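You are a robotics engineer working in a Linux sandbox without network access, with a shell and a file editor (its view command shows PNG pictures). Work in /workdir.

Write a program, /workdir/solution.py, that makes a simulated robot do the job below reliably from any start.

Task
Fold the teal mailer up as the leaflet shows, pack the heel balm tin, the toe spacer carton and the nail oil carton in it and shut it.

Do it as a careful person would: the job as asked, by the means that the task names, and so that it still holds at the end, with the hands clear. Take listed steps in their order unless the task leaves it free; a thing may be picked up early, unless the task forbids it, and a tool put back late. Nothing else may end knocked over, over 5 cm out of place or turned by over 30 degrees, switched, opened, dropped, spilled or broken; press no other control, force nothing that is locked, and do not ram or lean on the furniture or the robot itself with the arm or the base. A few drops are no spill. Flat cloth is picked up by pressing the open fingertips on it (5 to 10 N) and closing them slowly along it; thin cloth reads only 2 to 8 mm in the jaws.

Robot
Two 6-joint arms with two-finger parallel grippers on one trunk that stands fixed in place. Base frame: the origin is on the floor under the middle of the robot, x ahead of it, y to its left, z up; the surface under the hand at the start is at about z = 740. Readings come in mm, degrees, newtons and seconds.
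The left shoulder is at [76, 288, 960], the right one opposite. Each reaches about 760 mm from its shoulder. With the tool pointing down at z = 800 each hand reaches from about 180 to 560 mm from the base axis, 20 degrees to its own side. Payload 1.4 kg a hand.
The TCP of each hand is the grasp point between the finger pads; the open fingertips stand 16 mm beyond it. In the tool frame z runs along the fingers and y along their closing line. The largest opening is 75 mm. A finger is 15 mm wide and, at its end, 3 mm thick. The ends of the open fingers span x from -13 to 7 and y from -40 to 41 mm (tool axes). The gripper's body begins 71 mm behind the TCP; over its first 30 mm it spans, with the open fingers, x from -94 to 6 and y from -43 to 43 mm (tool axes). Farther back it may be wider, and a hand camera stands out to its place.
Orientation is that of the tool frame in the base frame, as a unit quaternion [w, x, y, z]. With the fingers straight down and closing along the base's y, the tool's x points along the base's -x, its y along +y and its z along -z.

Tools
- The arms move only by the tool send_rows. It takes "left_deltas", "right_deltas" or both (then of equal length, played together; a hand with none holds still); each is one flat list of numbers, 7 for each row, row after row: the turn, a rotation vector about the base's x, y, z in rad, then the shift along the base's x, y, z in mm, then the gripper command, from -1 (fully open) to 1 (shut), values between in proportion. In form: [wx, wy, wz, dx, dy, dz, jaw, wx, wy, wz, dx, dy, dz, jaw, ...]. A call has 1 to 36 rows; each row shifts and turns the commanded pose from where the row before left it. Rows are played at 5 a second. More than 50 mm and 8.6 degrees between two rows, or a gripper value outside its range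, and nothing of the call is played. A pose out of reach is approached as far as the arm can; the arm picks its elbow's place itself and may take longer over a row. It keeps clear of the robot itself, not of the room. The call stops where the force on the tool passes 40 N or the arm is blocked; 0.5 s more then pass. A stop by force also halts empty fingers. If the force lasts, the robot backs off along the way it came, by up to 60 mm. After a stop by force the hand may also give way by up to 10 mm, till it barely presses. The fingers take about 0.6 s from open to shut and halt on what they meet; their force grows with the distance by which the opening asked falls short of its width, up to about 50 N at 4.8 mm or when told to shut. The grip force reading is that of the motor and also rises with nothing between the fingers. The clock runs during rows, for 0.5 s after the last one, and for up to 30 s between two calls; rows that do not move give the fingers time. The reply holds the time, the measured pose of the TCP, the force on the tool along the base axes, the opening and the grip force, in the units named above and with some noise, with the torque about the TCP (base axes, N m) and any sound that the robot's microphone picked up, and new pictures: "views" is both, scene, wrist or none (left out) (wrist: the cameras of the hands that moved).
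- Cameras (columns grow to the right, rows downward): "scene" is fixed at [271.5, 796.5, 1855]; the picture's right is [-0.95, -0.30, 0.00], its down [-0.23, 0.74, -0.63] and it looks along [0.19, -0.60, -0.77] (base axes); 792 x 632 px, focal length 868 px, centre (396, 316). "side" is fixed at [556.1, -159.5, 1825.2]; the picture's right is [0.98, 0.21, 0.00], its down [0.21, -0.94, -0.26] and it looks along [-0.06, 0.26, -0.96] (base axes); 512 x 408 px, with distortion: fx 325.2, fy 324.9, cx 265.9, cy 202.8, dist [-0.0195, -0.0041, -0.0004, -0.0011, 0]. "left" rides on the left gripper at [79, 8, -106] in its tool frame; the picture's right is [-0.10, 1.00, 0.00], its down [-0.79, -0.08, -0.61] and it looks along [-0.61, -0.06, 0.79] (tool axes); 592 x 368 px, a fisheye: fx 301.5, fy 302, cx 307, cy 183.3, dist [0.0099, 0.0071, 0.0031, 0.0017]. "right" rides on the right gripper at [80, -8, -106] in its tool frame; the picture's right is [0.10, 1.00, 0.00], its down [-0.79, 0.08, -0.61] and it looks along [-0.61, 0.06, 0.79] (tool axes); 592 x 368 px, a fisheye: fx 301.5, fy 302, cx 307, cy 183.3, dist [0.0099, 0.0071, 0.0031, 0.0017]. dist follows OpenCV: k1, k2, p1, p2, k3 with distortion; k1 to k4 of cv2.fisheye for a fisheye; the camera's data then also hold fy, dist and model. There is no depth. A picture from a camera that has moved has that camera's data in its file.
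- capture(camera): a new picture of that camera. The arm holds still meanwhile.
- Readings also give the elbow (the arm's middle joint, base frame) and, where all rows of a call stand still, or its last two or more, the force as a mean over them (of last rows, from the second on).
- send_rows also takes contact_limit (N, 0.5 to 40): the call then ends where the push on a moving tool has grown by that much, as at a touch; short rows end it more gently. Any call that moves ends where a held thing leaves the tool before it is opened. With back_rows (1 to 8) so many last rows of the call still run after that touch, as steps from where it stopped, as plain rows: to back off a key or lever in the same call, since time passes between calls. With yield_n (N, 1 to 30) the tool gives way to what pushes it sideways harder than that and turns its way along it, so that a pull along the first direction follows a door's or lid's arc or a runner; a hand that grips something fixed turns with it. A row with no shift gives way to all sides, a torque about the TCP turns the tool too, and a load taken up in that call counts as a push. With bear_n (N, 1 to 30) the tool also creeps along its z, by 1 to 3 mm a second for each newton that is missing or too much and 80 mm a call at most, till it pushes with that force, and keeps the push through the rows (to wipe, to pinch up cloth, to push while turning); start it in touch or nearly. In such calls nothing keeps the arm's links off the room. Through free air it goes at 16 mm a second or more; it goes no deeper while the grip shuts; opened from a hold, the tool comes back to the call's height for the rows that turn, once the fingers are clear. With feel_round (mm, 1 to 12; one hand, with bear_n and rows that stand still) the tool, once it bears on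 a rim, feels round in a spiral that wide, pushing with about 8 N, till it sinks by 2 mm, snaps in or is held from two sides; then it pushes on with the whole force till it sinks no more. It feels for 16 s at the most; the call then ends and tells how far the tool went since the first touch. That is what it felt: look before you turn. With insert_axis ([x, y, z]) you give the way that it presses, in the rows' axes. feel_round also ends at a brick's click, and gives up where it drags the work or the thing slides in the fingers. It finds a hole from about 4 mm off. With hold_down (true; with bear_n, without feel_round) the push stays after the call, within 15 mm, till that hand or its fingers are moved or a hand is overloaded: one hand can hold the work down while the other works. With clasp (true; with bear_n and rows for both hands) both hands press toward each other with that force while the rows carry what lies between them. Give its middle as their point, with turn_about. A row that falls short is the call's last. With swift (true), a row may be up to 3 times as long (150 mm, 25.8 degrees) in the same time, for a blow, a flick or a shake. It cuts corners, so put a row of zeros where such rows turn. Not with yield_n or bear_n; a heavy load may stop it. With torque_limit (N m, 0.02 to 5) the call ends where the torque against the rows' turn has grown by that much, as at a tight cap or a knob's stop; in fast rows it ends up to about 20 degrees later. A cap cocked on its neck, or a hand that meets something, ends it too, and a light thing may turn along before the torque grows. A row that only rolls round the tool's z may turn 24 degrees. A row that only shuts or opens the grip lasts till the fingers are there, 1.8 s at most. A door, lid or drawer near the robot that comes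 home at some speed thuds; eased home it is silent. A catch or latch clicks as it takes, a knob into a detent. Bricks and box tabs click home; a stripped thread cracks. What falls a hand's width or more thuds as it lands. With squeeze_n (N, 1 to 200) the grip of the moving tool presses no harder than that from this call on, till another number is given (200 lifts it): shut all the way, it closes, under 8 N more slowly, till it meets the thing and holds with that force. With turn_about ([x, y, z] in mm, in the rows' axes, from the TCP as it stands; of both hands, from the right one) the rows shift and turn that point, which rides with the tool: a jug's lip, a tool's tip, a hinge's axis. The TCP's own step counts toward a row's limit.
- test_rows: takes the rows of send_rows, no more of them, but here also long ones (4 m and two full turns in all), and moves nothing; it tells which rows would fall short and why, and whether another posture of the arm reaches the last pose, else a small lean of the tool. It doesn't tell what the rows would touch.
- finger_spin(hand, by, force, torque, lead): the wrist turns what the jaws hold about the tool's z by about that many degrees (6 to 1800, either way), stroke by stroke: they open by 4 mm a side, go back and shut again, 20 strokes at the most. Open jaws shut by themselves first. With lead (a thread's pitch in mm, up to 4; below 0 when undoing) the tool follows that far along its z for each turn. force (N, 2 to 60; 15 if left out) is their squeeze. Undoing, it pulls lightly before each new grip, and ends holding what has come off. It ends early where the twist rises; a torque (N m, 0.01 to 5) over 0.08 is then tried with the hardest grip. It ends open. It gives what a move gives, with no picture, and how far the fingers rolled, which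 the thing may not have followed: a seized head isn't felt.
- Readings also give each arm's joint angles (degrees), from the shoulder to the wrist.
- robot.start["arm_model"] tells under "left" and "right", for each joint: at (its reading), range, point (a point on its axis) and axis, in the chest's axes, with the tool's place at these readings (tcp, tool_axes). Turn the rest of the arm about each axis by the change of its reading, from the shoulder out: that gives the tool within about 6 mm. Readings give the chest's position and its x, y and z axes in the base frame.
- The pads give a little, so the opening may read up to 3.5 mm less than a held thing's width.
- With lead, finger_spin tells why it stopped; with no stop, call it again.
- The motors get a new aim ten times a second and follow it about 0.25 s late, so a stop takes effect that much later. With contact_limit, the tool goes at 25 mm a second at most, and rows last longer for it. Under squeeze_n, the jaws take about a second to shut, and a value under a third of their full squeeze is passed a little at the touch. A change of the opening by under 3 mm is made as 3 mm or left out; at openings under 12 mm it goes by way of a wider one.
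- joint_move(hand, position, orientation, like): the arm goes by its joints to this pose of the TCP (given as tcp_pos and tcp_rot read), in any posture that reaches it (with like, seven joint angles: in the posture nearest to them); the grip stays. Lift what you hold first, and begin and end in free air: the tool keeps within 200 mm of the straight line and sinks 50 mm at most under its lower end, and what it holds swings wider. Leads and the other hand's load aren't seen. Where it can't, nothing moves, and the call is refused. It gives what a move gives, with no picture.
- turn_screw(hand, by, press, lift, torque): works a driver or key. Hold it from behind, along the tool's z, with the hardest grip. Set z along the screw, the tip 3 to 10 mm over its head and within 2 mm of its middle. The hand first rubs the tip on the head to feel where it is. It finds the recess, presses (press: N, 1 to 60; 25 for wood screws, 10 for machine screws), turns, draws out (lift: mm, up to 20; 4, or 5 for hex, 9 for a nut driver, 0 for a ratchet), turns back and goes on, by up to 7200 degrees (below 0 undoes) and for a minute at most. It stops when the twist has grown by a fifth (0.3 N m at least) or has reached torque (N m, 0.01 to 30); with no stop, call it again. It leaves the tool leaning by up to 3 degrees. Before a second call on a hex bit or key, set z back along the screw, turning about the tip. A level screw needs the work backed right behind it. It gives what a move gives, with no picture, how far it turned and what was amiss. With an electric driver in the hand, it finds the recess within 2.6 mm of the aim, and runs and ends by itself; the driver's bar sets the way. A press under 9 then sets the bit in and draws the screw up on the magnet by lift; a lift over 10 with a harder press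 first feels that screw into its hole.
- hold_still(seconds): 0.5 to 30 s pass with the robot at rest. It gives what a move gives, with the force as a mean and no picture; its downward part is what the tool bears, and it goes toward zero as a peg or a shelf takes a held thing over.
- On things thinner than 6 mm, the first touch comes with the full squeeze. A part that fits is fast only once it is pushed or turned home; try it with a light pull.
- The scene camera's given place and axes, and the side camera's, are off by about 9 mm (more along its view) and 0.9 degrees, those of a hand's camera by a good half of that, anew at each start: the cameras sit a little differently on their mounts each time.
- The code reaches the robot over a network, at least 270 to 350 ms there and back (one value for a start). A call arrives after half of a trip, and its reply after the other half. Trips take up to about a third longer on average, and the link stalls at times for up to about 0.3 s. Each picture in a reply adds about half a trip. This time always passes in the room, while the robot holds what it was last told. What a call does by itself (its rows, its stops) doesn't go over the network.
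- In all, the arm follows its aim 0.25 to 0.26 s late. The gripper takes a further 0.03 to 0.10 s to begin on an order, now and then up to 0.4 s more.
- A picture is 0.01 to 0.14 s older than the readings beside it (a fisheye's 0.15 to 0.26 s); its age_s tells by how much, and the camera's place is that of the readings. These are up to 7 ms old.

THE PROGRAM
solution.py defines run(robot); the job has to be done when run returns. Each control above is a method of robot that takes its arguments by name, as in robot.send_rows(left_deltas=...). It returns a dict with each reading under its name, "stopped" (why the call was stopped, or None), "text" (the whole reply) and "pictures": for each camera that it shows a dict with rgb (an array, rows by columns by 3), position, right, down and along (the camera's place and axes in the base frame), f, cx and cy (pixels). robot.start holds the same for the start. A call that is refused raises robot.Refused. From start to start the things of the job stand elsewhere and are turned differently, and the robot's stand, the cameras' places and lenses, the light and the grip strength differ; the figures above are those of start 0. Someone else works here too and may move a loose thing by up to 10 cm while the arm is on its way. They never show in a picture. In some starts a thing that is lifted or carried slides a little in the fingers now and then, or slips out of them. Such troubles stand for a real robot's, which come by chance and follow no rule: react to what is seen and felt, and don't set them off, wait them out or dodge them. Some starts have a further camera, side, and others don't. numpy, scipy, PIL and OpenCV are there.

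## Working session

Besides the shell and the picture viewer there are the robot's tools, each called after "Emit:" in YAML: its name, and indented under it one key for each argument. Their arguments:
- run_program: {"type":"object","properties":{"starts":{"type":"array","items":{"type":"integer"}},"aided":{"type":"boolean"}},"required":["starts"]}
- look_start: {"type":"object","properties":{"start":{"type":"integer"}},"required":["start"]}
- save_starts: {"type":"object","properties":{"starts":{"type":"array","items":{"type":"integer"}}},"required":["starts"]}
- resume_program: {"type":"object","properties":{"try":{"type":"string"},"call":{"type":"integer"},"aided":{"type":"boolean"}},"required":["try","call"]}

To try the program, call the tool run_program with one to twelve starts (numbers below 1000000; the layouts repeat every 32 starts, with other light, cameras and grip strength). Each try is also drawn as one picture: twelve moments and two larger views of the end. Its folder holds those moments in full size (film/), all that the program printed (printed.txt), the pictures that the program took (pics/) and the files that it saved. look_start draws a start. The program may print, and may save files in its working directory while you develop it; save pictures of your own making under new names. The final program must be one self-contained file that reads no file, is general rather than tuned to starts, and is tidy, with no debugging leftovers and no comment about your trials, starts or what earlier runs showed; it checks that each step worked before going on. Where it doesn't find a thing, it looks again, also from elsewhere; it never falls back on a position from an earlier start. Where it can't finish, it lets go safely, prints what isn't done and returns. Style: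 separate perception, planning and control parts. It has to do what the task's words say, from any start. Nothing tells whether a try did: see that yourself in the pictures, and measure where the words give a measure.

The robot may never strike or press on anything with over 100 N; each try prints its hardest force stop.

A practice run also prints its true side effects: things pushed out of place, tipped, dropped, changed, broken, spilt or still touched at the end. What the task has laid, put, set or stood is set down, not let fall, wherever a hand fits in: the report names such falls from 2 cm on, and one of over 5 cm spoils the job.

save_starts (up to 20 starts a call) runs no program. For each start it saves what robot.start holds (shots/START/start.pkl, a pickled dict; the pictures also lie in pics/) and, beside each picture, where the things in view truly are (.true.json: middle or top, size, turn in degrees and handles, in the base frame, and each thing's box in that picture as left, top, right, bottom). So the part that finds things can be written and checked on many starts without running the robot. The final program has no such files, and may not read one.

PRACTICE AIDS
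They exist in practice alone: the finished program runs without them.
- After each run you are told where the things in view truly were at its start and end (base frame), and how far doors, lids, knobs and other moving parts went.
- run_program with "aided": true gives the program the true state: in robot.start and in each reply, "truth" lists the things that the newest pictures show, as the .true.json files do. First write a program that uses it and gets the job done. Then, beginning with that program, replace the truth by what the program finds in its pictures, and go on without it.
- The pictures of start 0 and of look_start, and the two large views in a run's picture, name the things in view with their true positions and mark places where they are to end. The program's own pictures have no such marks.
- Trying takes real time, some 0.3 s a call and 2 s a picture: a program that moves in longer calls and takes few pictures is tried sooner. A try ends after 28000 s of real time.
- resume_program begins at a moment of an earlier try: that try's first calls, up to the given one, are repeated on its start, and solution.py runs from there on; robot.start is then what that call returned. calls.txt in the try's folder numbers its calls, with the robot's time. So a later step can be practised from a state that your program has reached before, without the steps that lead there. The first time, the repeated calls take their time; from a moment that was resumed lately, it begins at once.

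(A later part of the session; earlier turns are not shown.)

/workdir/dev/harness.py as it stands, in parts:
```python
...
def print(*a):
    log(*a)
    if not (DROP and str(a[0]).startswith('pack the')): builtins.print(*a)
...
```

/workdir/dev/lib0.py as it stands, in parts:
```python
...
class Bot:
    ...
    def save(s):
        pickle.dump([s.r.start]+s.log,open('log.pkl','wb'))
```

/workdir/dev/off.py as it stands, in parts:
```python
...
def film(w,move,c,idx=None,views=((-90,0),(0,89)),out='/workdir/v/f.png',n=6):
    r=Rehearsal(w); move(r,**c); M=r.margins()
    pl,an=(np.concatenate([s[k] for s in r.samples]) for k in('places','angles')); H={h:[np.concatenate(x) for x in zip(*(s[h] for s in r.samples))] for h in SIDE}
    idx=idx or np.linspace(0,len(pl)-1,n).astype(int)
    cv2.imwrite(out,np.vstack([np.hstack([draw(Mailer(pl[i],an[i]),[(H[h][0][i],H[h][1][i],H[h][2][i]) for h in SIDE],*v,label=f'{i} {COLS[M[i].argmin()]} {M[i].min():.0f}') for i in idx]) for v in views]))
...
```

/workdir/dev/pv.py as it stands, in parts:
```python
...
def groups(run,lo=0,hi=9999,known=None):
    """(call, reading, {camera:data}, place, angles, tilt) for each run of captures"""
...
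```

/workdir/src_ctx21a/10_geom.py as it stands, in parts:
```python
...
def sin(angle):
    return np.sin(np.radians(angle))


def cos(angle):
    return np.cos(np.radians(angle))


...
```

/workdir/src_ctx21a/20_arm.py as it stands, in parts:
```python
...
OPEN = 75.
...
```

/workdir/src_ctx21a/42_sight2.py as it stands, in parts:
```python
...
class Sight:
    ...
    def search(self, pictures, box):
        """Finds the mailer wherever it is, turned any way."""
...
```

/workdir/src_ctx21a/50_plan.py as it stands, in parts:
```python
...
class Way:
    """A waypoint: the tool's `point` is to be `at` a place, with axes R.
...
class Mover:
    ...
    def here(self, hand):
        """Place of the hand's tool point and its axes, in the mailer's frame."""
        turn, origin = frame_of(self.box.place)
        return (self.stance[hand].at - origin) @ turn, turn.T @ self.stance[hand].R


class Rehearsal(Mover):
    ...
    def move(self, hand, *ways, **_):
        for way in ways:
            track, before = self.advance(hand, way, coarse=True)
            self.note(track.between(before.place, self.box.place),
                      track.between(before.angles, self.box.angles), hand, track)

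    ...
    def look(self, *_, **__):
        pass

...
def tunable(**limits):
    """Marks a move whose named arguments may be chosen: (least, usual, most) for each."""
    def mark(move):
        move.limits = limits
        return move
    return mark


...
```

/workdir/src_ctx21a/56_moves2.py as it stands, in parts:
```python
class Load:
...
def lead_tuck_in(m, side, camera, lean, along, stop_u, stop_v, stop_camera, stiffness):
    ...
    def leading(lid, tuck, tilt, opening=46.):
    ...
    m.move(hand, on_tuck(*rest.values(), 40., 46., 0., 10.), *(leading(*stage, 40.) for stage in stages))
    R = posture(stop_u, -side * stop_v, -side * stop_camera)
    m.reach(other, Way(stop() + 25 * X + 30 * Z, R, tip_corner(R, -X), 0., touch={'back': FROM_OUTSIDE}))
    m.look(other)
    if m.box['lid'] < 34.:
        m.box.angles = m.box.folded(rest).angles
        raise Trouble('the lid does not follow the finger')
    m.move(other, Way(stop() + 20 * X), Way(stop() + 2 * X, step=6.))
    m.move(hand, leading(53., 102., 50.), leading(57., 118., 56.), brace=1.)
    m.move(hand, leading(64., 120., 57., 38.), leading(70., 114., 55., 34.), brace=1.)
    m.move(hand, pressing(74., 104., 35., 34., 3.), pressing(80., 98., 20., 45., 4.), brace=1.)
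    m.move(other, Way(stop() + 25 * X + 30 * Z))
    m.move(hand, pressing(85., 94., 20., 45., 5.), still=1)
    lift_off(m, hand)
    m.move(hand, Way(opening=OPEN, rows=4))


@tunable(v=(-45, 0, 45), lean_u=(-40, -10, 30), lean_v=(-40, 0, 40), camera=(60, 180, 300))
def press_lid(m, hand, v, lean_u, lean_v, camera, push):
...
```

```bash
cd /workdir && cp solution.py final_099.py && ls runs/099_start244 runs/099_start244/film | head -40; cat runs/099_start244/printed.txt; python3 - <<'P'
from PIL import Image
import glob
for s in (244,):
    im=Image.open(f'runs/099_start{s}/film.png'); print(im.size)
P
```

```text
runs/099_start244:
calls.txt
film
film.png
pics
printed.txt
solution.py

runs/099_start244/film:
00_0s.png
01_211s.png
02_573s.png
03_712s.png
04_869s.png
05_988s.png
06_1066s.png
07_1127s.png
08_1216s.png
09_1289s.png
10_1371s.png
11_1378s.png
fold up the front wall: the left fingers stand 0 mm apart, not 0 to 9
pack the nail oil carton: the nail oil carton has moved
The mailer is packed and shut.
(1280, 1000)
```

View /workdir/runs/099_start244/film.png

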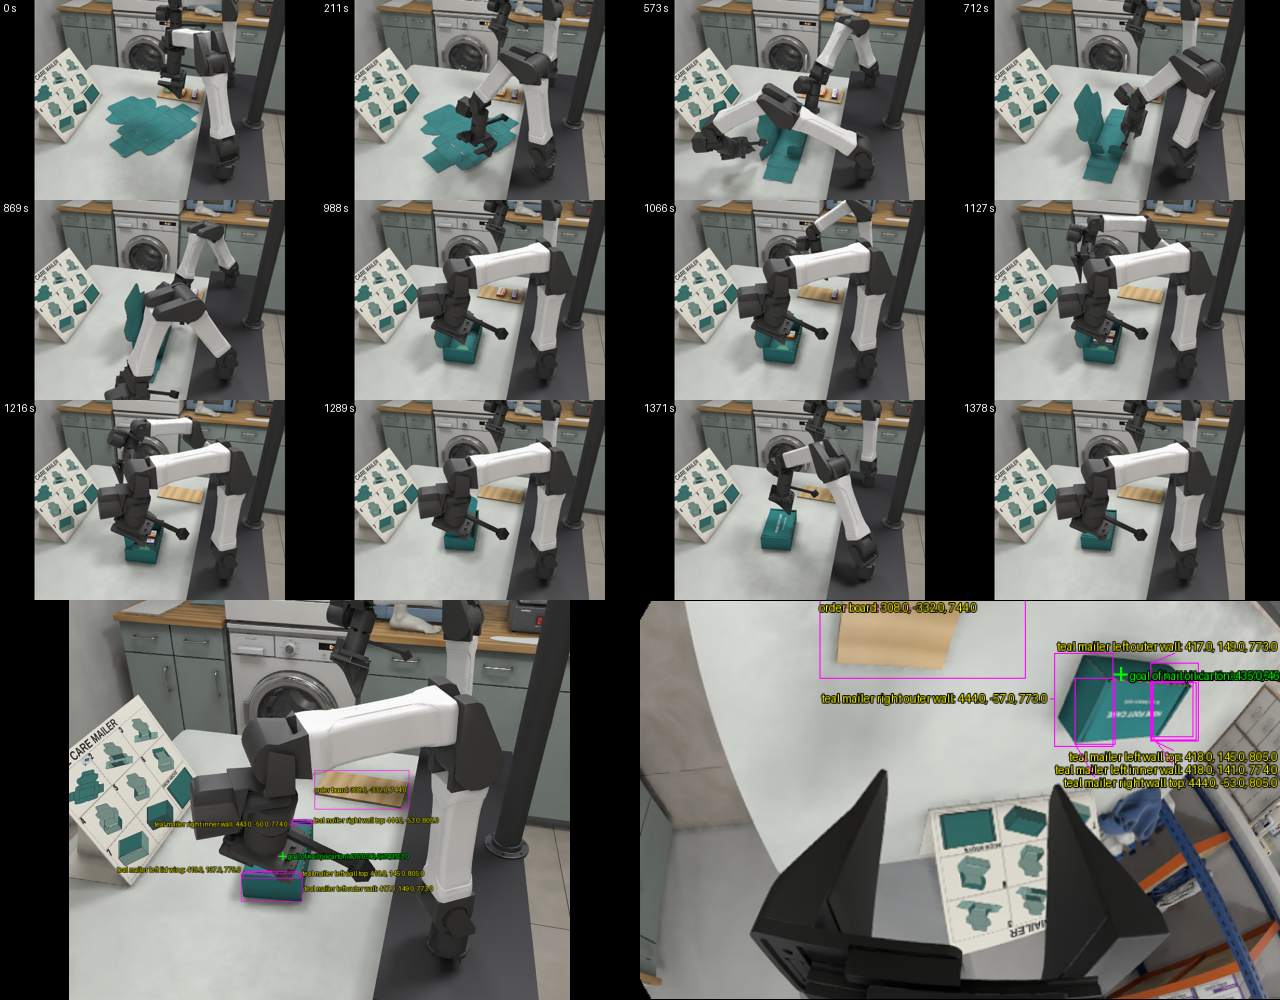

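```bash
cd /workdir && python3 - <<'P'
from PIL import Image
import glob
a=sorted(glob.glob('runs/099_start244/pics/*.png'))[-5:]
print(a)
f=sorted(glob.glob('runs/099_start243/film/*.png')); print(f)
b=sorted(glob.glob('runs/099_start243/pics/*_scene.png'))
ims=[Image.open(a[0]).convert('RGB'),Image.open(a[1]).convert('RGB'),Image.open(b[-9]).convert('RGB'),Image.open(b[-1]).convert('RGB')]
W=Image.new('RGB',(1400,1000))
for i,im in enumerate(ims):
    if im.size[0]>700: im=im.crop((200,200,600,540))
    s=min(700/im.size[0],500/im.size[1]); im=im.resize((int(im.size[0]*s),int(im.size[1]*s)),Image.LANCZOS)
    W.paste(im,(700*(i%2),500*(i//2)))
W.save('v/a.png')
P
```

```text
['runs/099_start244/pics/628_scene.png', 'runs/099_start244/pics/629_left.png', 'runs/099_start244/pics/631_scene.png', 'runs/099_start244/pics/632_left.png', 'runs/099_start244/pics/633_right.png']
['runs/099_start243/film/00_0s.png', 'runs/099_start243/film/01_91s.png', 'runs/099_start243/film/02_154s.png', 'runs/099_start243/film/03_307s.png', 'runs/099_start243/film/04_419s.png', 'runs/099_start243/film/05_499s.png', 'runs/099_start243/film/06_625s.png', 'runs/099_start243/film/07_685s.png', 'runs/099_start243/film/08_730s.png', 'runs/099_start243/film/09_800s.png', 'runs/099_start243/film/10_847s.png', 'runs/099_start243/film/11_870s.png']
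```

View /workdir/v/a.png

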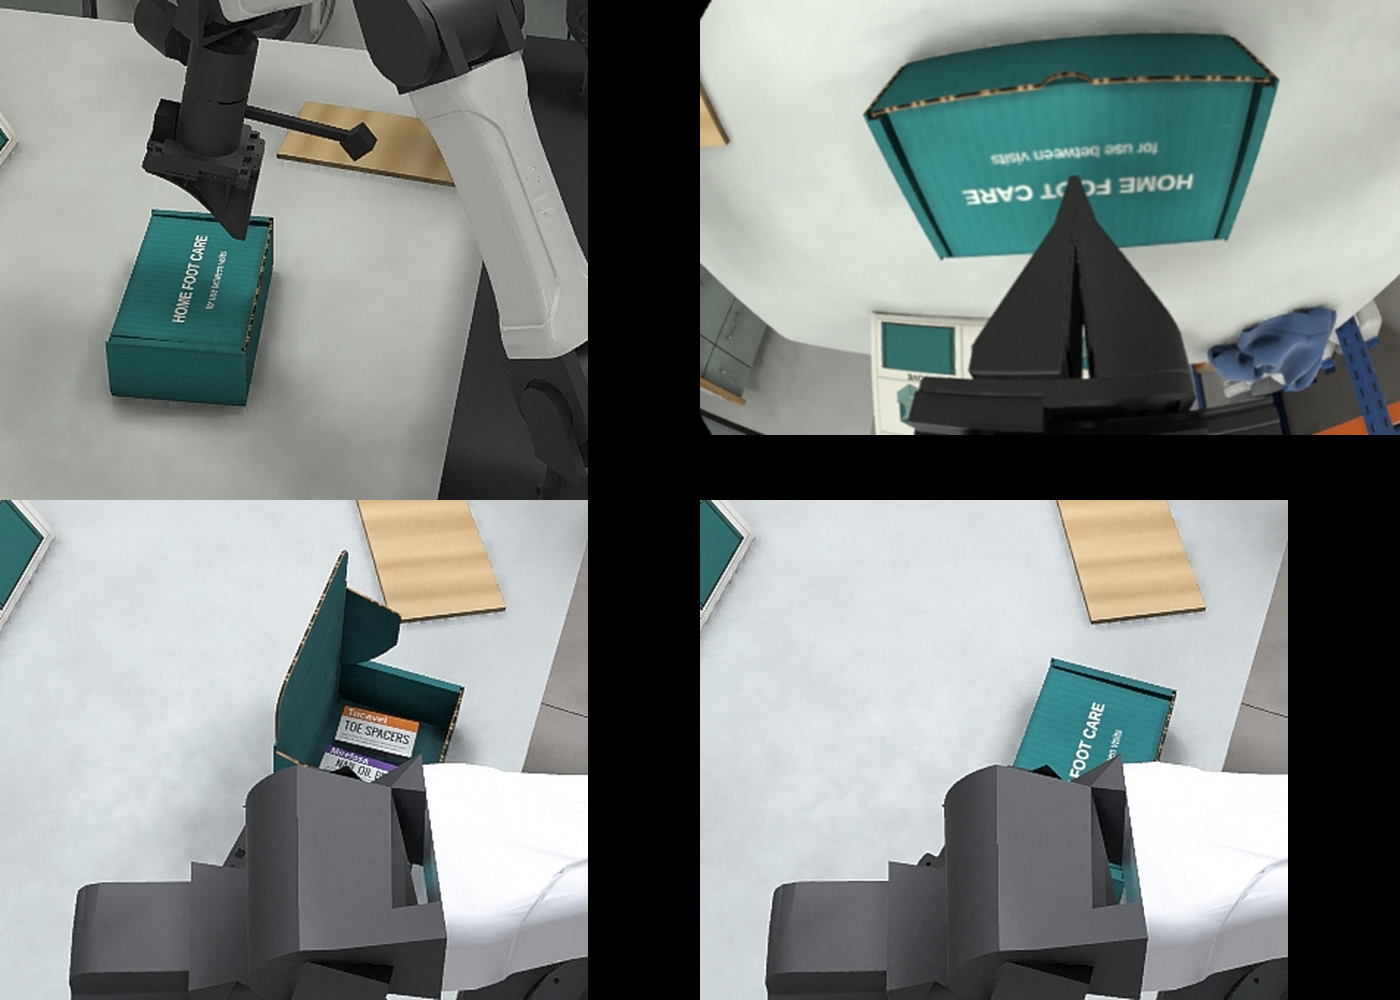

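```bash
cd /workdir && python3 - <<'P'
from PIL import Image
import glob
b=sorted(glob.glob('runs/099_start243/pics/*_left.png'))
ims=[Image.open(x).convert('RGB') for x in (b[-10],b[-8],b[-6],b[-4])]
W=Image.new('RGB',(1184,736))
for i,im in enumerate(ims): W.paste(im,(592*(i%2),368*(i//2)))
W.save('v/a.png')
P
head -c 600 runs/099_start244/calls.txt; ls runs/099_start244/pics | grep png | awk -F_ '$1<330' | tr '\n' ' ' | sed 's/.png//g'; sed -n 198,232p src/70_job.py
```

```text
1 8.7 s send_rows
2 10.1 s send_rows
3 12.1 s send_rows
4 12.4 s capture
5 13.0 s capture
6 13.5 s capture
7 15.5 s capture
8 16.0 s capture
9 16.6 s capture
10 26.7 s send_rows
11 27.1 s capture
12 27.6 s capture
13 30.6 s send_rows
14 33.7 s send_rows
15 35.9 s send_rows
16 39.7 s send_rows
17 41.1 s send_rows
18 41.4 s capture
19 42.0 s capture
20 42.4 s capture
21 52.4 s send_rows
22 53.8 s send_rows
23 54.1 s capture
24 54.7 s capture
25 57.7 s send_rows
26 60.7 s send_rows
27 63.0 s send_rows
28 66.8 s send_rows
29 68.2 s send_rows
30 68.5 s capture
31 69.0 s capture
32 69.5 s capture
33000_left 000_right 000_scene 000_side 005_scene 006_left 007_right 008_scene 009_left 010_right 013_scene 014_left 022_scene 023_left 024_right 028_scene 029_left 037_scene 038_left 039_right 043_scene 044_left 070_scene 071_left 072_right 076_scene 077_left 101_scene 102_left 103_right 107_scene 108_left 133_scene 134_left 135_right 137_scene 138_left 146_scene 147_left 148_right 151_scene 152_left 162_scene 163_left 164_right 166_scene 167_left 175_scene 176_left 177_right 179_scene 180_right 185_scene 186_left 192_scene 193_left 194_right 197_scene 198_left 204_scene 205_left 206_right 209_scene 210_left 216_scene 217_left 218_right 221_scene 222_left 228_scene 229_left 230_right 233_scene 234_left 245_scene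 246_left 247_right 249_scene 250_left 258_scene 259_left 260_right 262_scene 263_right 270_scene 271_left 275_scene 276_left 281_scene 282_left 283_right 286_scene 287_left 292_scene 293_left 294_right 296_scene 297_left 302_scene 303_left 304_right 307_scene 308_left 313_scene 314_left 315_right 317_scene 318_left 322_scene 323_left 324_right 326_scene 327_left     # The folds

    def front_wall(self):
        if self.box['front'] < 14.:
            level = (3.2, 4.2, 2.2)[(self.count['pry'] - self.count['drag']) % 3]
            options = [dict(hand=hand, camera=camera, along=along, level=level)
                       for hand in SIDE for camera in (1, -1) for along in (-50, 50)]
            self.count['pry'] += 1
            if not self.attempt(pry_up, options, -3. * self.count['drag']):
                self.drag()
        elif not self.bring(FOR_END_WALLS):
            self.perform(set_front_wall, hand='left', camera=1, angle=self.harder('front', 150., 5., 160.))

    def drag(self):
        _, y, yaw = self.box.place
        self.count['drag'] += 1
        goal = self.floorplan.better_place(self.m, Station((405, np.clip(y, 60, 260), yaw), (20, 80, .1)), -1.)
        self.perform(drag_blank, *(dict(hand=hand, camera=camera) for camera in (180, 90, 270) for hand in SIDE),
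                     route=self.floorplan.route(self.m, goal))

    def back_stands(self):
        tries = self.count['back']
        return self.box['back'] > max(86.5 - 2. * tries, UPRIGHT) and (self.box['lid'] < 10. or tries > 5)

    def back_wall(self):
        if 'right' not in self.m.grips:
            if self.bring(FOR_END_WALLS):
                return
            self.perform(pin_for_lid, lean_u=-30. if self.box['lid'] > 10. else -38.)
        if self.box['back'] + .6 * self.box['lid'] < 10.:
            return self.perform(lift_lid, gently=self.harder('lift', 5.5, 1., 10.))
        self.perform(set_back_wall, angle=self.harder('back', 157., 3., 163.))

    def open_ears(self, side):
        return [end for end in ('front', 'back') if self.box[f'{FLANK[side]} {end} ear'] < UPRIGHT]
```

View /workdir/v/a.png

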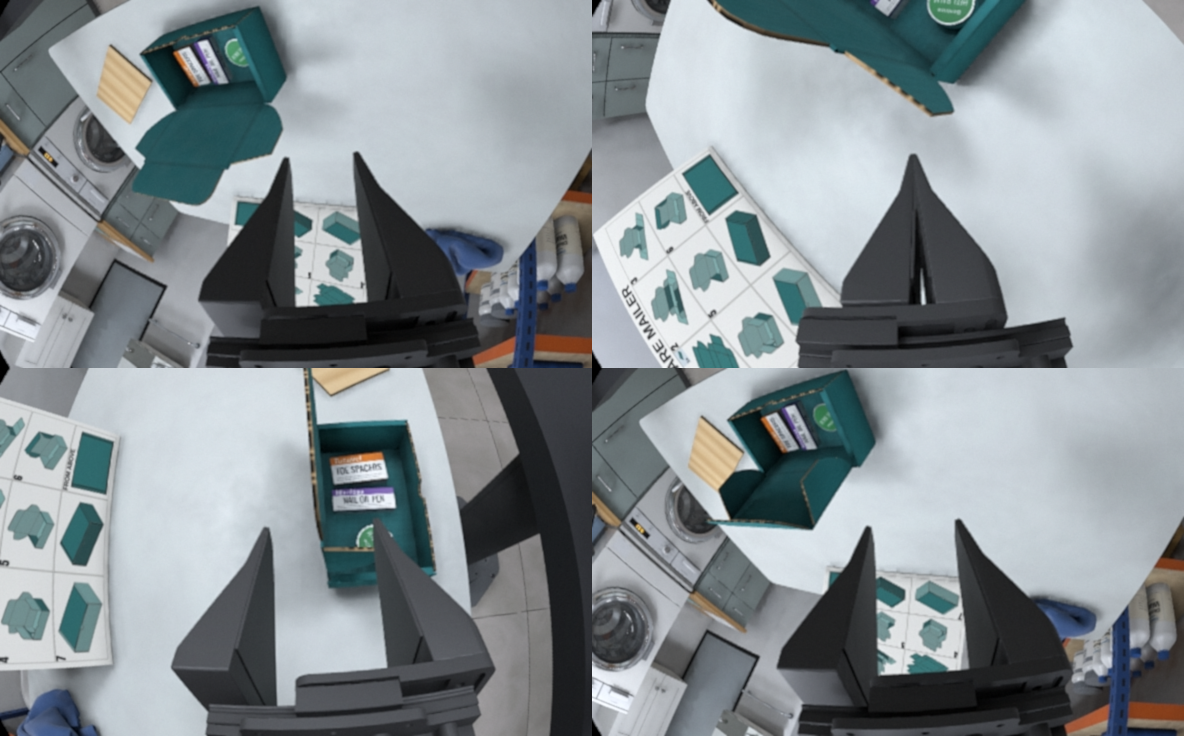

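```bash
cd /workdir && python3 - <<'P'
from PIL import Image, ImageDraw
import glob
ns=[9,23,38,71,102,134,147,163,176,193,205,217,229,246,259,282,293,303,314,323]
W=Image.new('RGB',(5*380,4*236))
for i,n in enumerate(ns):
    im=Image.open(f'runs/099_start244/pics/{n:03d}_left.png').convert('RGB').resize((380,236)); ImageDraw.Draw(im).text((4,4),str(n),fill='red')
    W.paste(im,(380*(i%5),236*(i//5)))
W.save('v/a.png')
P
```

```text
(no output)
```

View /workdir/v/a.png

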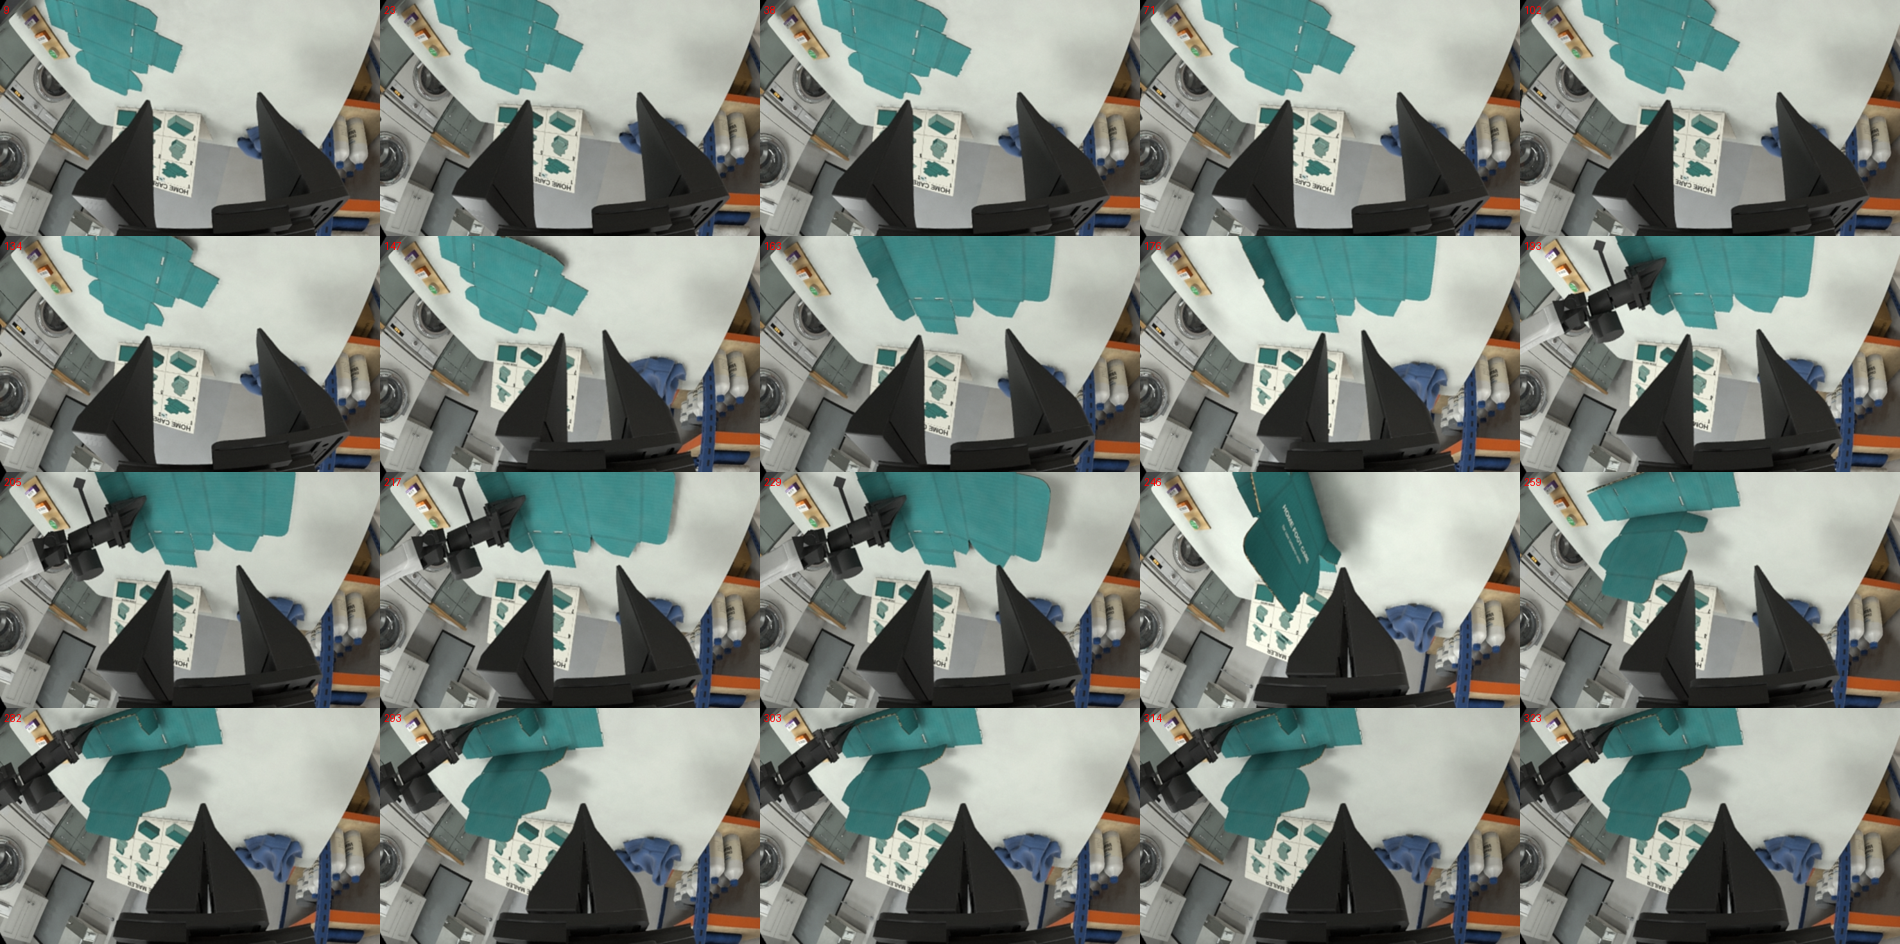

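```bash
cd /workdir && cat > dev/tuckstat.py <<'P'
import glob,re,sys,numpy as np
for f in sorted(sum((glob.glob(f'/workdir/runs/{g}_*/trace.txt') for g in sys.argv[1:]),[])):
    t=open(f).read()
    for part in t.split('= lead_tuck_in')[1:2]:
        L=part.split('\n# ')[0].split('\n')
        k=[i for i,l in enumerate(L) if re.search(r'move l at \[6\d',l)]
        if not k or len(L)<k[0]+6: continue
        k=k[0]
        def pl(l):
            m=re.search(r'peek \[(-?\d+) (-?\d+) (-?\d+)\] err \[(-?\d+)',l); return np.array(m.groups(),float) if m else None
        def an(l,n,d):
            m=re.search(n+r'=(-?\d+)',l); return float(m.group(1)) if m else d
        a,b=pl(L[k+1]),pl(L[k+3])
        if a is None or b is None: continue
        li,tu=an(L[k+3],'li',57),an(L[k+3],'tu',118)
        l2,t2=an(L[k+5],'li',70),an(L[k+5],'tu',114)
        r=np.radians
        print(f.split('/')[-2],'errx',a[3],'slide',(b-a)[:3],'short',re.search(r'short (\[.*?\])',L[k+2]).group(1),'li/tu',li,tu,'tip x %.0f z %.0f'%(120-120*np.sin(r(li))-60*np.sin(r(li+tu)),120*np.cos(r(li))+60*np.cos(r(li+tu))),'then',l2,t2)
P
python3 dev/tuckstat.py '06?' '07?' '08?' '09?' | cut -c1-140 | tail -90
```

```text
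060_start8 errx 5.0 slide [ 0.  0. -1.] short [-13 0 -30] li/tu 40.0 113.0 tip x 16 z 38 then 70 114
061_start8 errx 5.0 slide [ 0.  0. -1.] short [-11 3 -5] li/tu 46.0 124.0 tip x 23 z 24 then 58.0 134.0
093_start222 errx -8.0 slide [-11.  -2.   2.] short [-8 12 1] li/tu 1.0 70.0 tip x 61 z 140 then 70 114
094_start222 errx -6.0 slide [-6. -3.  1.] short [-11 10 -2] li/tu 38.0 128.0 tip x 32 z 36 then 70 147.0
098_start228 errx -4.0 slide [ 8. -2.  1.] short [1 5 4] li/tu 59.0 103.0 tip x -1 z 5 then 70.0 114
098_start229 errx 6.0 slide [ 6.  3. -3.] short [4 -5 5] li/tu 63.0 97.0 tip x -7 z -2 then 70.0 94.0
098_start230 errx -1.0 slide [ 0.  0. -1.] short [-1 4 2] li/tu 52.0 114.0 tip x 11 z 16 then 67.0 120.0
098_start231 errx -1.0 slide [2. 0. 0.] short [2 5 5] li/tu 54.0 109.0 tip x 5 z 13 then 69.0 114.0
098_start232 errx 7.0 slide [ 3.  1. -1.] short [-0 2 5] li/tu 55.0 114.0 tip x 10 z 10 then 70.0 116.0
098_start233 errx 1.0 slide [1. 0. 0.] short [0 6 6] li/tu 54.0 114.0 tip x 10 z 12 then 67.0 120.0
098_start234 errx -3.0 slide [3. 0. 0.] short [-1 2 4] li/tu 54.0 114.0 tip x 10 z 12 then 69.0 117.0
098_start235 errx -10.0 slide [0. 0. 0.] short [-0 4 4] li/tu 54.0 116.0 tip x 12 z 11 then 69.0 122.0
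098_start236 errx 8.0 slide [ 0. -1.  0.] short [2 4 4] li/tu 54.0 111.0 tip x 7 z 13 then 68.0 114
098_start237 errx -5.0 slide [ 4.  1. -1.] short [0 3 2] li/tu 56.0 105.0 tip x 1 z 10 then 68.0 110.0
```

```bash
cd /workdir && cat dev/harness.py | cut -c1-200; cat dev/r222.txt; grep -n "def lift_off" -A10 src/55_moves.py; sed -n 141,158p src/60_control.py; sed -n 66,81p src/60_control.py; tail -5 runs/098_start229/solution.py
```

```text
# ---- dev harness (appended to src) ----
import pickle, os, time, traceback, copy
np.set_printoptions(precision=1,suppress=True,linewidth=200)
TRUTH_NAME={'front':'front wall','back':'back wall','lid':'lid','tuck':'tuck'}
for _f in ('left','right'):
    TRUTH_NAME.update({f'{_f} front ear':f'{_f} front ear',f'{_f} back ear':f'{_f} back ear',f'{_f} outer':f'{_f} outer wall',f'{_f} top':f'{_f} wall top',f'{_f} inner':f'{_f} inner wall',f'{_f} wing'
SHORT={n:''.join(w[0] for w in n.split()).upper() if ' ' in n else n[:2] for n in INDEX}
def truth_of(things):
    T={}
    for t in things: T.setdefault(t['name'],t)
    ang={n:T['teal mailer '+k]['now'] for n,k in TRUTH_NAME.items() if 'teal mailer '+k in T and 'now' in T['teal mailer '+k]}
    for k in T:
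        if k.startswith('teal mailer tuck'): ang['tuck']=T[k]['now']
    place=None
    if 'teal mailer' in T:
        m=T['teal mailer']; A=[(0,0)];B=[m['centre'][:2]]
        for k,uv in (('front wall',(-61.5,0)),('back wall',(61.5,0)),('left outer wall',(0,103)),('right outer wall',(0,-103))):
            if 'teal mailer '+k in T: A.append(uv);B.append(T['teal mailer '+k]['pivot'][:2])
        A=np.array(A,float);B=np.array(B,float); yaw=m['yaw']+90.
        if len(A)>=4:
            a=A-A.mean(0);b=B-B.mean(0); y2=np.degrees(np.arctan2((a[:,0]*b[:,1]-a[:,1]*b[:,0]).sum(),(a*b).sum()))
            yaw=yaw+np.clip(wrap(y2-yaw),-.5,.5)
        c=B.mean(0)-rz(yaw)[:2,:2]@A.mean(0); place=vec(*c,wrap(yaw))
    return place,ang,T
DIG=0; THR=3
def fmt(ang,all=False): return ' '.join(f'{SHORT[n]}={a:.{DIG}f}' for n,a in ang.items() if all or abs(a)>1.5)

import io, builtins
LOG=[]
def log(*a): LOG.append(' '.join(map(str,a)))
def print(*a):
    log(*a)
    if not (DROP and str(a[0]).startswith('pack the')): builtins.print(*a)
def ints(v): return '['+' '.join(f'{x:.0f}' for x in v)+']'
class Recorder:
    def __init__(s,robot,first): s.robot=robot; s.start=robot.start; s.calls=first; s.log=[]; s.Refused=robot.Refused; s.truth=[]
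    def __getattr__(s,name):
        f=getattr(s.robot,name)
        def g(*a,**k):
            r=f(*a,**k); s.calls+=1
            s.log.append((s.calls,name,k,{x:y for x,y in r.items() if x!='pictures'},list(r.get('pictures',{}))))
            extra=[l for l in r.get('text','').split('\n') if not re.match(r'(time_s|left_|right_|chest|right joints|left joints|stops so far)',l)]
            if any(extra) and name in('send_rows','hold_still'): log('   TEXT',s.calls,str(extra)[:230])
            if r.get('pictures'): s.truth=list(r.get('truth',[]))+s.truth
            return r
        return g
class DevHands(Hands):
    def note(s,hand,tag):
        T,o=frame_of(s.box.place)
        log(f'      ~{s.robot.calls} {tag} {hand[0]} at',ints(s.here(hand)[0]),'short',ints(s.shortfall(hand)@T),'w',s.reading[hand+'_width'])
    def move(s,hand,*ways,**k):
        snap=SNAP.get(CUR[0])
        if snap and SPLIT and len(ways)>1:
            for w in ways: s.move(hand,w,**k)
            return
        try: super().move(hand,*ways,**k)
        finally: s.note(hand,'move')
        if snap: s.photograph(*snap); s.compare('peek')
    def travel(s,hand,goal):
        s.travelling=True
        try: super().travel(hand,goal)
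        finally: s.travelling=False; s.note(hand,'travel')
    def send(s,commands,**o):
        if DROP and s.load and 'right' in commands and DROPS[s.load.item.name]<DROP:
            c=commands['right']; L=s.load
            if not hasattr(L,'left'): L.left=int(np.random.default_rng(int(1000*s.reading['time_s'])).uniform(*DROPAT))
            k=L.left; L.left-=len(c)
            if k<len(c):
                DROPS[L.item.name]+=1; log(f'   DROP {L.item.name} row {k}/{len(c)}'); c=c+c[-1:]*3
                try: super().send({'right':c[:k]+[(p,R,1-2*min(L.width+10,75)/75) for p,R,_ in c[k:k+3]]})
                except Trouble: pass
                s.lose_load(); s.start_afresh('right'); raise Trouble('test drop')
        super().send(commands,**o)
    def photograph(s,*c): s.robot.truth=[]; return super().photograph(*c)
    def compare(s,tag,before=None):
        place,ang,T=truth_of(s.robot.truth); b=s.box
        if place is None: return log(f'   [{s.robot.calls}] {tag}',ints(b.place),' '.join(f'{SHORT[n]}={b[n]:.0f}' for n in INDEX if before is None or abs(b[n]-before[INDEX[n]])>4))
        e=b.place-place; e[2]=wrap(e[2]); tilt=T['teal mailer'].get('tilt'); last=s.__dict__.setdefault('lastT',{})
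        log(f'   [{s.robot.calls}] {tag}',ints(place),'err',ints(e),' '.join(f'{SHORT[n]}={a:.0f}({b[n]-a:+.0f})' for n,a in ang.items() if abs(a-last.get(n,0))>THR or (abs(b[n]-a)>6 and tag!='peek'))
        last.update({n:a for n,a in ang.items() if abs(a-last.get(n,0))>THR})
    def observe(s,*hands):
        before=s.sight.mean[ANGLES].copy(); exp=s.box.place.copy(); pre=_dumps(({k:v for k,v in s.sight.__dict__.items() if k!='fit'},s.box,s.touched,{k:v for k,v in s.reading.items() if k not in('pic
        seen=s.seen=super().observe(*hands); LOOKS[s.robot.calls]=pre; d=s.box.place-exp
        s.compare('look '+''.join(h[0] for h in hands)+f' {s.sight.fit.agreement:.2f}'+('' if seen else ' UNSEEN')+(' moved'+ints(d) if np.abs(d).max()>6 else ''),before); return seen
    def item_err(s,item,tag):
        T=truth_of(s.robot.truth)[2].get(item.name)
        FINDS.append((s.robot.calls,tag,item.name,item.place.copy(),(item.roll,item.bottom,item.handled),s.sight.mean.copy(),{k:v for k,v in s.reading.items() if k not in('pictures','truth')},T))
        log(f'   [{s.robot.calls}] {tag} {item.name[:4]}',ints(item.place),f'roll {item.roll} bot {item.bottom:.0f} q '+' '.join(f'{q:.2f}' for q in LASTQ[-4 if item.handled and tag!='look_at' else -1
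    def look_at(s,item):
        try: super().look_at(item)
        finally: s.item_err(item,'look_at')
LASTQ=[0]; _find_thing=find_thing
def find_thing(*a,**k):
    r=_find_thing(*a,**k); LASTQ.append(r[1]); return r
class Enough(Exception): pass
class DevJob(Job):
    def mark(s):
        m=s.m; MARKS[m.robot.calls]=_dumps(s)
    def steps(s):
        skip=bool(FROM)
        for name,done,advance in super().steps():
            skip=skip and not name.startswith(FROM)
            if skip: continue
            def go(name=name,advance=advance):
                s.mark()
                if STOP and name.startswith(STOP): raise Enough()
                s.count[name]+=1
                if s.count[name]>MAXTRY: raise Enough()
                if not s.m.__dict__.get('seen',True): raise Enough()
                log(f'# {name} @{s.m.robot.calls} t={s.m.reading["time_s"]:.0f} real={time.time()-T0:.0f}'); advance()
            yield name,done,go
    def spot(s,item,*a,**k):
        r=super().spot(item,*a,**k); s.m.item_err(item,f'spot {r}'); return r
    def find_board(s,*a):
        super().find_board(*a); T=truth_of(s.m.robot.truth)[2].get('order board'); log(f'   board',ints(s.board.place),f'q {LASTQ[-1]:.2f}',*([ints(T['centre']),T['yaw']] if T else []))
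    def attempt(s,move,options,least):
        c,room=tune(s.m,move,options); r=Rehearsal(s.m); move(r,**c); M=r.margins(); i=M.min(0).argmin()
        log(f' = {move.__name__} {COLS[i]}={room:.0f}@{M[:,i].argmin()}/{len(M)}{"" if room>=least else " REFUSED"}',' '.join(f'{k}={v:.0f}' if not isinstance(v,str) else v for k,v in c.items() if isi
        CUR[0]=move.__name__
        try:
            if room>=least: move(s.m,**c)
        finally: CUR[0]=None
        return room>=least
COLS=['Lik','Lbox','Ltab','Lblk','Ltrunk','Rik','Rbox','Rtab','Rblk','Rtrunk','arms']
DROP=0; DROPAT=(5,26); DROPS=collections.Counter(); FINDS=[]; MARKS={}; LOOKS={}; CUR=[None]; SNAP={}; SPLIT=False; STOP=None; FROM=None; MAXTRY=7; T0=time.time(); RESUME=None
def _dumps(o):
    import sys,types
    mod=sys.modules.setdefault('solmod',types.ModuleType('solmod'))
    for k,v in list(globals().items()):
        if isinstance(v,(type,types.FunctionType)) and getattr(v,'__module__',None) in (globals().get('__name__'),'solmod','builtins',None) and getattr(v,'__qualname__','')==k:
            v.__module__='solmod'; setattr(mod,k,v)
    return pickle.dumps(o)
DevHands.__getstate__=lambda s:{**{k:v for k,v in s.__dict__.items() if k not in('robot','pictures')},'reading':{k:v for k,v in s.reading.items() if k not in('pictures','truth')}}
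Sight.__getstate__=lambda s:{k:v for k,v in s.__dict__.items() if k!='fit'}
def run(robot):
    global T0; T0=time.time(); LOG.clear(); MARKS.clear(); LOOKS.clear()
    rec=Recorder(robot,RESUME[1] if RESUME else 0); job=None
    try:
        if RESUME:
            d=[x for x in os.listdir('/workdir/runs') if x.startswith(RESUME[0])][0]; _dumps(0)
            MARKS.update({k:v for k,v in pickle.load(open(f'/workdir/runs/{d}/marks.pkl','rb')).items() if k<=RESUME[1]})
            job=pickle.loads(MARKS[RESUME[1]]); job.m.robot=rec; job.count.clear(); job.m.observe(*SIDE)
            if 'prepare' in globals(): prepare(job)
        else:
            m=DevHands(rec,Sight()); m.first_look(); job=DevJob(m)
        print('UNDONE',job.work()[:1])
    except Enough: print('stopped')
    except Exception: print(traceback.format_exc()[-900:])
    finally:
        print('wall',time.strftime('%H:%M:%S',time.gmtime(T0)),time.strftime('%H:%M:%S',time.gmtime()),'calls',rec.calls,'time',job and job.m.reading['time_s'],'real',round(time.time()-T0))
        for n,o in (('finds',FINDS),('marks',MARKS),('looks',LOOKS),('log',rec.log)): pickle.dump(o,open(n+'.pkl','wb'))
        open('trace.txt','w').write('\n'.join(LOG)+'\n')
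RESUME=('091_start222',349); FROM='shut'; THR=0.5
def prepare(job):
    m=job.m
    for h in SIDE: m.reading=m.robot.start; m.start_afresh(h)
219:def lift_off(m, hand, distance=40.):
220-    at, R = m.here(hand)
221-    m.move(hand, Way(force=NO_FORCE), Way(at + 10 * Z, step=10.), Way(at + 10 * Z - distance * R[:, 2]))
222-
223-
224-@tunable(back=(0, 50, 60), up=(0, 20, 70))
225-def back_away(m, hand, back, up):
226-    at, R = m.here(hand)
227-    m.move(hand, Way(at + up * Z - back * R[:, 2], step=15.))
228-
229-
    def move(self, hand, *ways, still=0, squeeze=None, brace=0.):
        """With brace, the other hand meets that share of the level push as it comes."""
        commands, forces, self.touched = {hand: []}, [], True
        for way in ways:
            track, _ = self.advance(hand, way)
            postures, _ = inverse(hand, track.p, track.R)
            pushes = wind_up(hand, postures, track.point, track.force)
            commands[hand] += [self.command_for(hand, q, self.jaw(hand, opening), push)
                               for q, push, opening in zip(postures, pushes, track.opening)]
            forces += list(track.force)
        if brace:
            other = OTHER[hand]
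            way, q = self.stance[other], self.aim[other] + self.offsets[other]
            pushes = wind_up(other, q[None], way.point[None], way.force - brace * np.array(forces) * (X + Y))
            commands[other] = [self.command_for(other, q, self.jaw(other), push) for push in pushes]
        self.send({h: c + c[-1:] * still for h, c in commands.items()},
                  **({'squeeze_n': squeeze} if squeeze else {}))

    def restate(self):
        """Brings the stances in line with what is now known of the joints' offsets."""
        self.offsets = {hand: joint_offsets(self.sight.mean, hand) for hand in SIDE}
        for hand, way in self.stance.items():
            *_, p, way.R = forward(hand, self.aim[hand] + self.offsets[hand])
            way.at = p + way.R @ way.point

    def command_for(self, hand, q, jaw, push=0.):
        """The pose and grip to command for the arm to get to the true joint angles q."""
        aim = q - self.offsets[hand]
        self.lag[hand] = np.clip(self.lag[hand] + 3. * (aim - self.aim[hand]),
                                 -JOINT_FRICTION, JOINT_FRICTION)
        self.aim[hand] = aim
        asked = np.clip(aim + self.lag[hand] + self.trim[hand] + push, JOINT_LOW + .3, JOINT_HIGH - .3)
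        return *forward(hand, asked)[4:], jaw

    finally:
        print('wall',time.strftime('%H:%M:%S',time.gmtime(T0)),time.strftime('%H:%M:%S',time.gmtime()),'calls',rec.calls,'time',job and job.m.reading['time_s'],'real',round(time.time()-T0))
        for n,o in (('finds',FINDS),('marks',MARKS),('looks',LOOKS),('log',rec.log)): pickle.dump(o,open(n+'.pkl','wb'))
        open('trace.txt','w').write('\n'.join(LOG)+'\n')
MAXTRY=9; SNAP={'lead_tuck_in':('scene',),'bend_lid':('scene',)}; THR=1.5
```

```bash
cd /workdir && python3 - <<'P'
p='src/56_moves2.py'; s=open(p).read()
s=s.replace("""    m.move(hand, leading(53., 102., 50.), leading(57., 118., 56.), brace=1.)
""","""    if not stages:
        dip = min(rest['lid'] + 17., 70.)
        m.move(hand, leading(dip - 7., rest['tuck'] + 8., 40.), leading(dip, 78., 44.), leading(dip - 4., 90., 48.),
               leading(51., 102., 50.), brace=1.)
        m.look(other)
    m.move(hand, leading(53., 102., 50.), leading(57., 118., 56.), brace=1.)
""")
s=s.replace("""    m.move(hand, Way(opening=OPEN, rows=4))


@tunable(v=""","""    m.move(hand, Way(opening=OPEN, rows=4), Way(m.here(hand)[0] + 45 * Z, step=15.))


@tunable(v=""")
open(p,'w').write(s)
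P
sh mk.sh "RESUME=('098_start229',377); FROM='shut'; THR=0.5; MAXTRY=4; SPLIT=True; SNAP={'lead_tuck_in':('scene',)}"
```

```text
(no output)
```

Emit:
resume_program:
  try: "098_start229"
  call: 377
  aided: true

```text
start 229: the program ran to its end; ended at 936 s after 67 calls; force stops 0; side effects: none; picture: runs/100_start229/film.png
truly, at the start (base frame, mm): teal mailer middle [393.0, 211.0, 741.0], turned -78.0 degrees; heel balm tin middle [478.0, -283.0, 756.0], turned 33.0 degrees; teal mailer inside top [397.0, 212.0, 743.0], turned -78.0 degrees; toe spacer carton middle [428.0, -219.0, 756.0], turned 38.0 degrees; nail oil carton middle [382.0, -160.0, 757.0], turned 43.0 degrees; teal mailer right front ear middle [331.0, 67.0, 741.0], turned to -0.0 degrees (shut 90.0, open 0.0); teal mailer front wall middle [302.0, 191.0, 741.0], turned to 0.0 degrees (shut 90.0, open 0.0); teal mailer right outer wall middle [422.0, 80.0, 741.0], turned to 0.0 degrees (shut 90.0, open 0.0); order board middle [430.0, -221.0, 744.0], turned 38.0 degrees; teal mailer right wall top middle [429.0, 45.0, 741.0], turned to 0.0 degrees (shut 90.0, open 0.0); teal mailer right inner wall middle [437.0, 12.0, 741.0], turned to 0.0 degrees (shut 90.0, open 0.0); teal mailer right back ear middle [510.0, 107.0, 741.0], turned to 0.0 degrees (shut 90.0, open 0.0); teal mailer back wall middle [484.0, 231.0, 741.0], turned to -0.0 degrees (shut 90.0, open 0.0); teal mailer left front ear middle [276.0, 316.0, 741.0], turned to -0.0 degrees (shut 90.0, open 0.0); teal mailer left outer wall middle [363.0, 343.0, 741.0], turned to 0.0 degrees (shut 90.0, open 0.0); teal mailer left wall top middle [356.0, 377.0, 741.0], turned to 0.0 degrees (shut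 90.0, open 0.0)
truly, at the end (base frame, mm): teal mailer middle [369.0, 85.0, 741.0], turned -85.0 degrees; heel balm tin middle [370.0, 143.0, 752.0], turned 26.0 degrees; teal mailer inside top [373.0, 85.0, 743.0], turned -85.0 degrees; toe spacer carton middle [384.0, 33.0, 751.0], turned 4.0 degrees; nail oil carton middle [382.0, 81.0, 752.0], turned 6.0 degrees; teal mailer left wall top middle [359.0, 185.0, 805.0], turned to 87.4 degrees (shut 90.0, open 0.0); teal mailer left outer wall middle [359.0, 188.0, 773.0], turned to 89.6 degrees (shut 90.0, open 0.0); teal mailer left front ear middle [325.0, 181.0, 772.0], turned to 89.5 degrees (shut 90.0, open 0.0); teal mailer left lid wing middle [360.0, 176.0, 779.0], turned to 90.7 degrees (shut 90.0, open 0.0); teal mailer left inner wall middle [360.0, 181.0, 774.0], turned to 91.9 degrees (shut 90.0, open 0.0); teal mailer left back ear middle [393.0, 188.0, 771.0], turned to 89.6 degrees (shut 90.0, open 0.0); order board middle [430.0, -221.0, 744.0], turned 38.0 degrees; teal mailer lid middle [369.0, 85.0, 802.0], turned to 91.1 degrees (shut 90.0, open 0.0); teal mailer front wall middle [307.0, 79.0, 773.0], turned to 89.3 degrees (shut 90.0, open 0.0); teal mailer tuck flap middle [310.0, 79.0, 772.0], turned to 88.5 degrees (shut 90.0, open 0.0); teal mailer back wall middle [429.0, 91.0, 773.0], turned to 91.1 degrees (shut 90.0, open 0.0)
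truly, parts that move: teal mailer right front ear turns from 90 (shut) to 0 (open) degrees: -0 at the start, -13.4 to 166.7 on the way, 89.5 at the end; teal mailer front wall turns from 90 (shut) to 0 (open) degrees: 0 at the start, 0 to 144.3 on the way, 89.3 at the end; teal mailer right outer wall turns from 90 (shut) to 0 (open) degrees: 0 at the start, 0 to 90.4 on the way, 89.6 at the end; teal mailer right wall top turns from 90 (shut) to 0 (open) degrees: 0 at the start, 0 to 94.9 on the way, 87.7 at the end; teal mailer right inner wall turns from 90 (shut) to 0 (open) degrees: 0 at the start, 0 to 110.9 on the way, 91.6 at the end; teal mailer right back ear turns from 90 (shut) to 0 (open) degrees: 0 at the start, -57.7 to 154.3 on the way, 89.5 at the end; teal mailer back wall turns from 90 (shut) to 0 (open) degrees: -0 at the start, -0 to 157.5 on the way, 91.1 at the end; teal mailer left front ear turns from 90 (shut) to 0 (open) degrees: -0 at the start, -13.4 to 166.2 on the way, 89.5 at the end
UNDONE []
wall 11:01:54 11:04:29 calls 444 time 934.8 real 154
```

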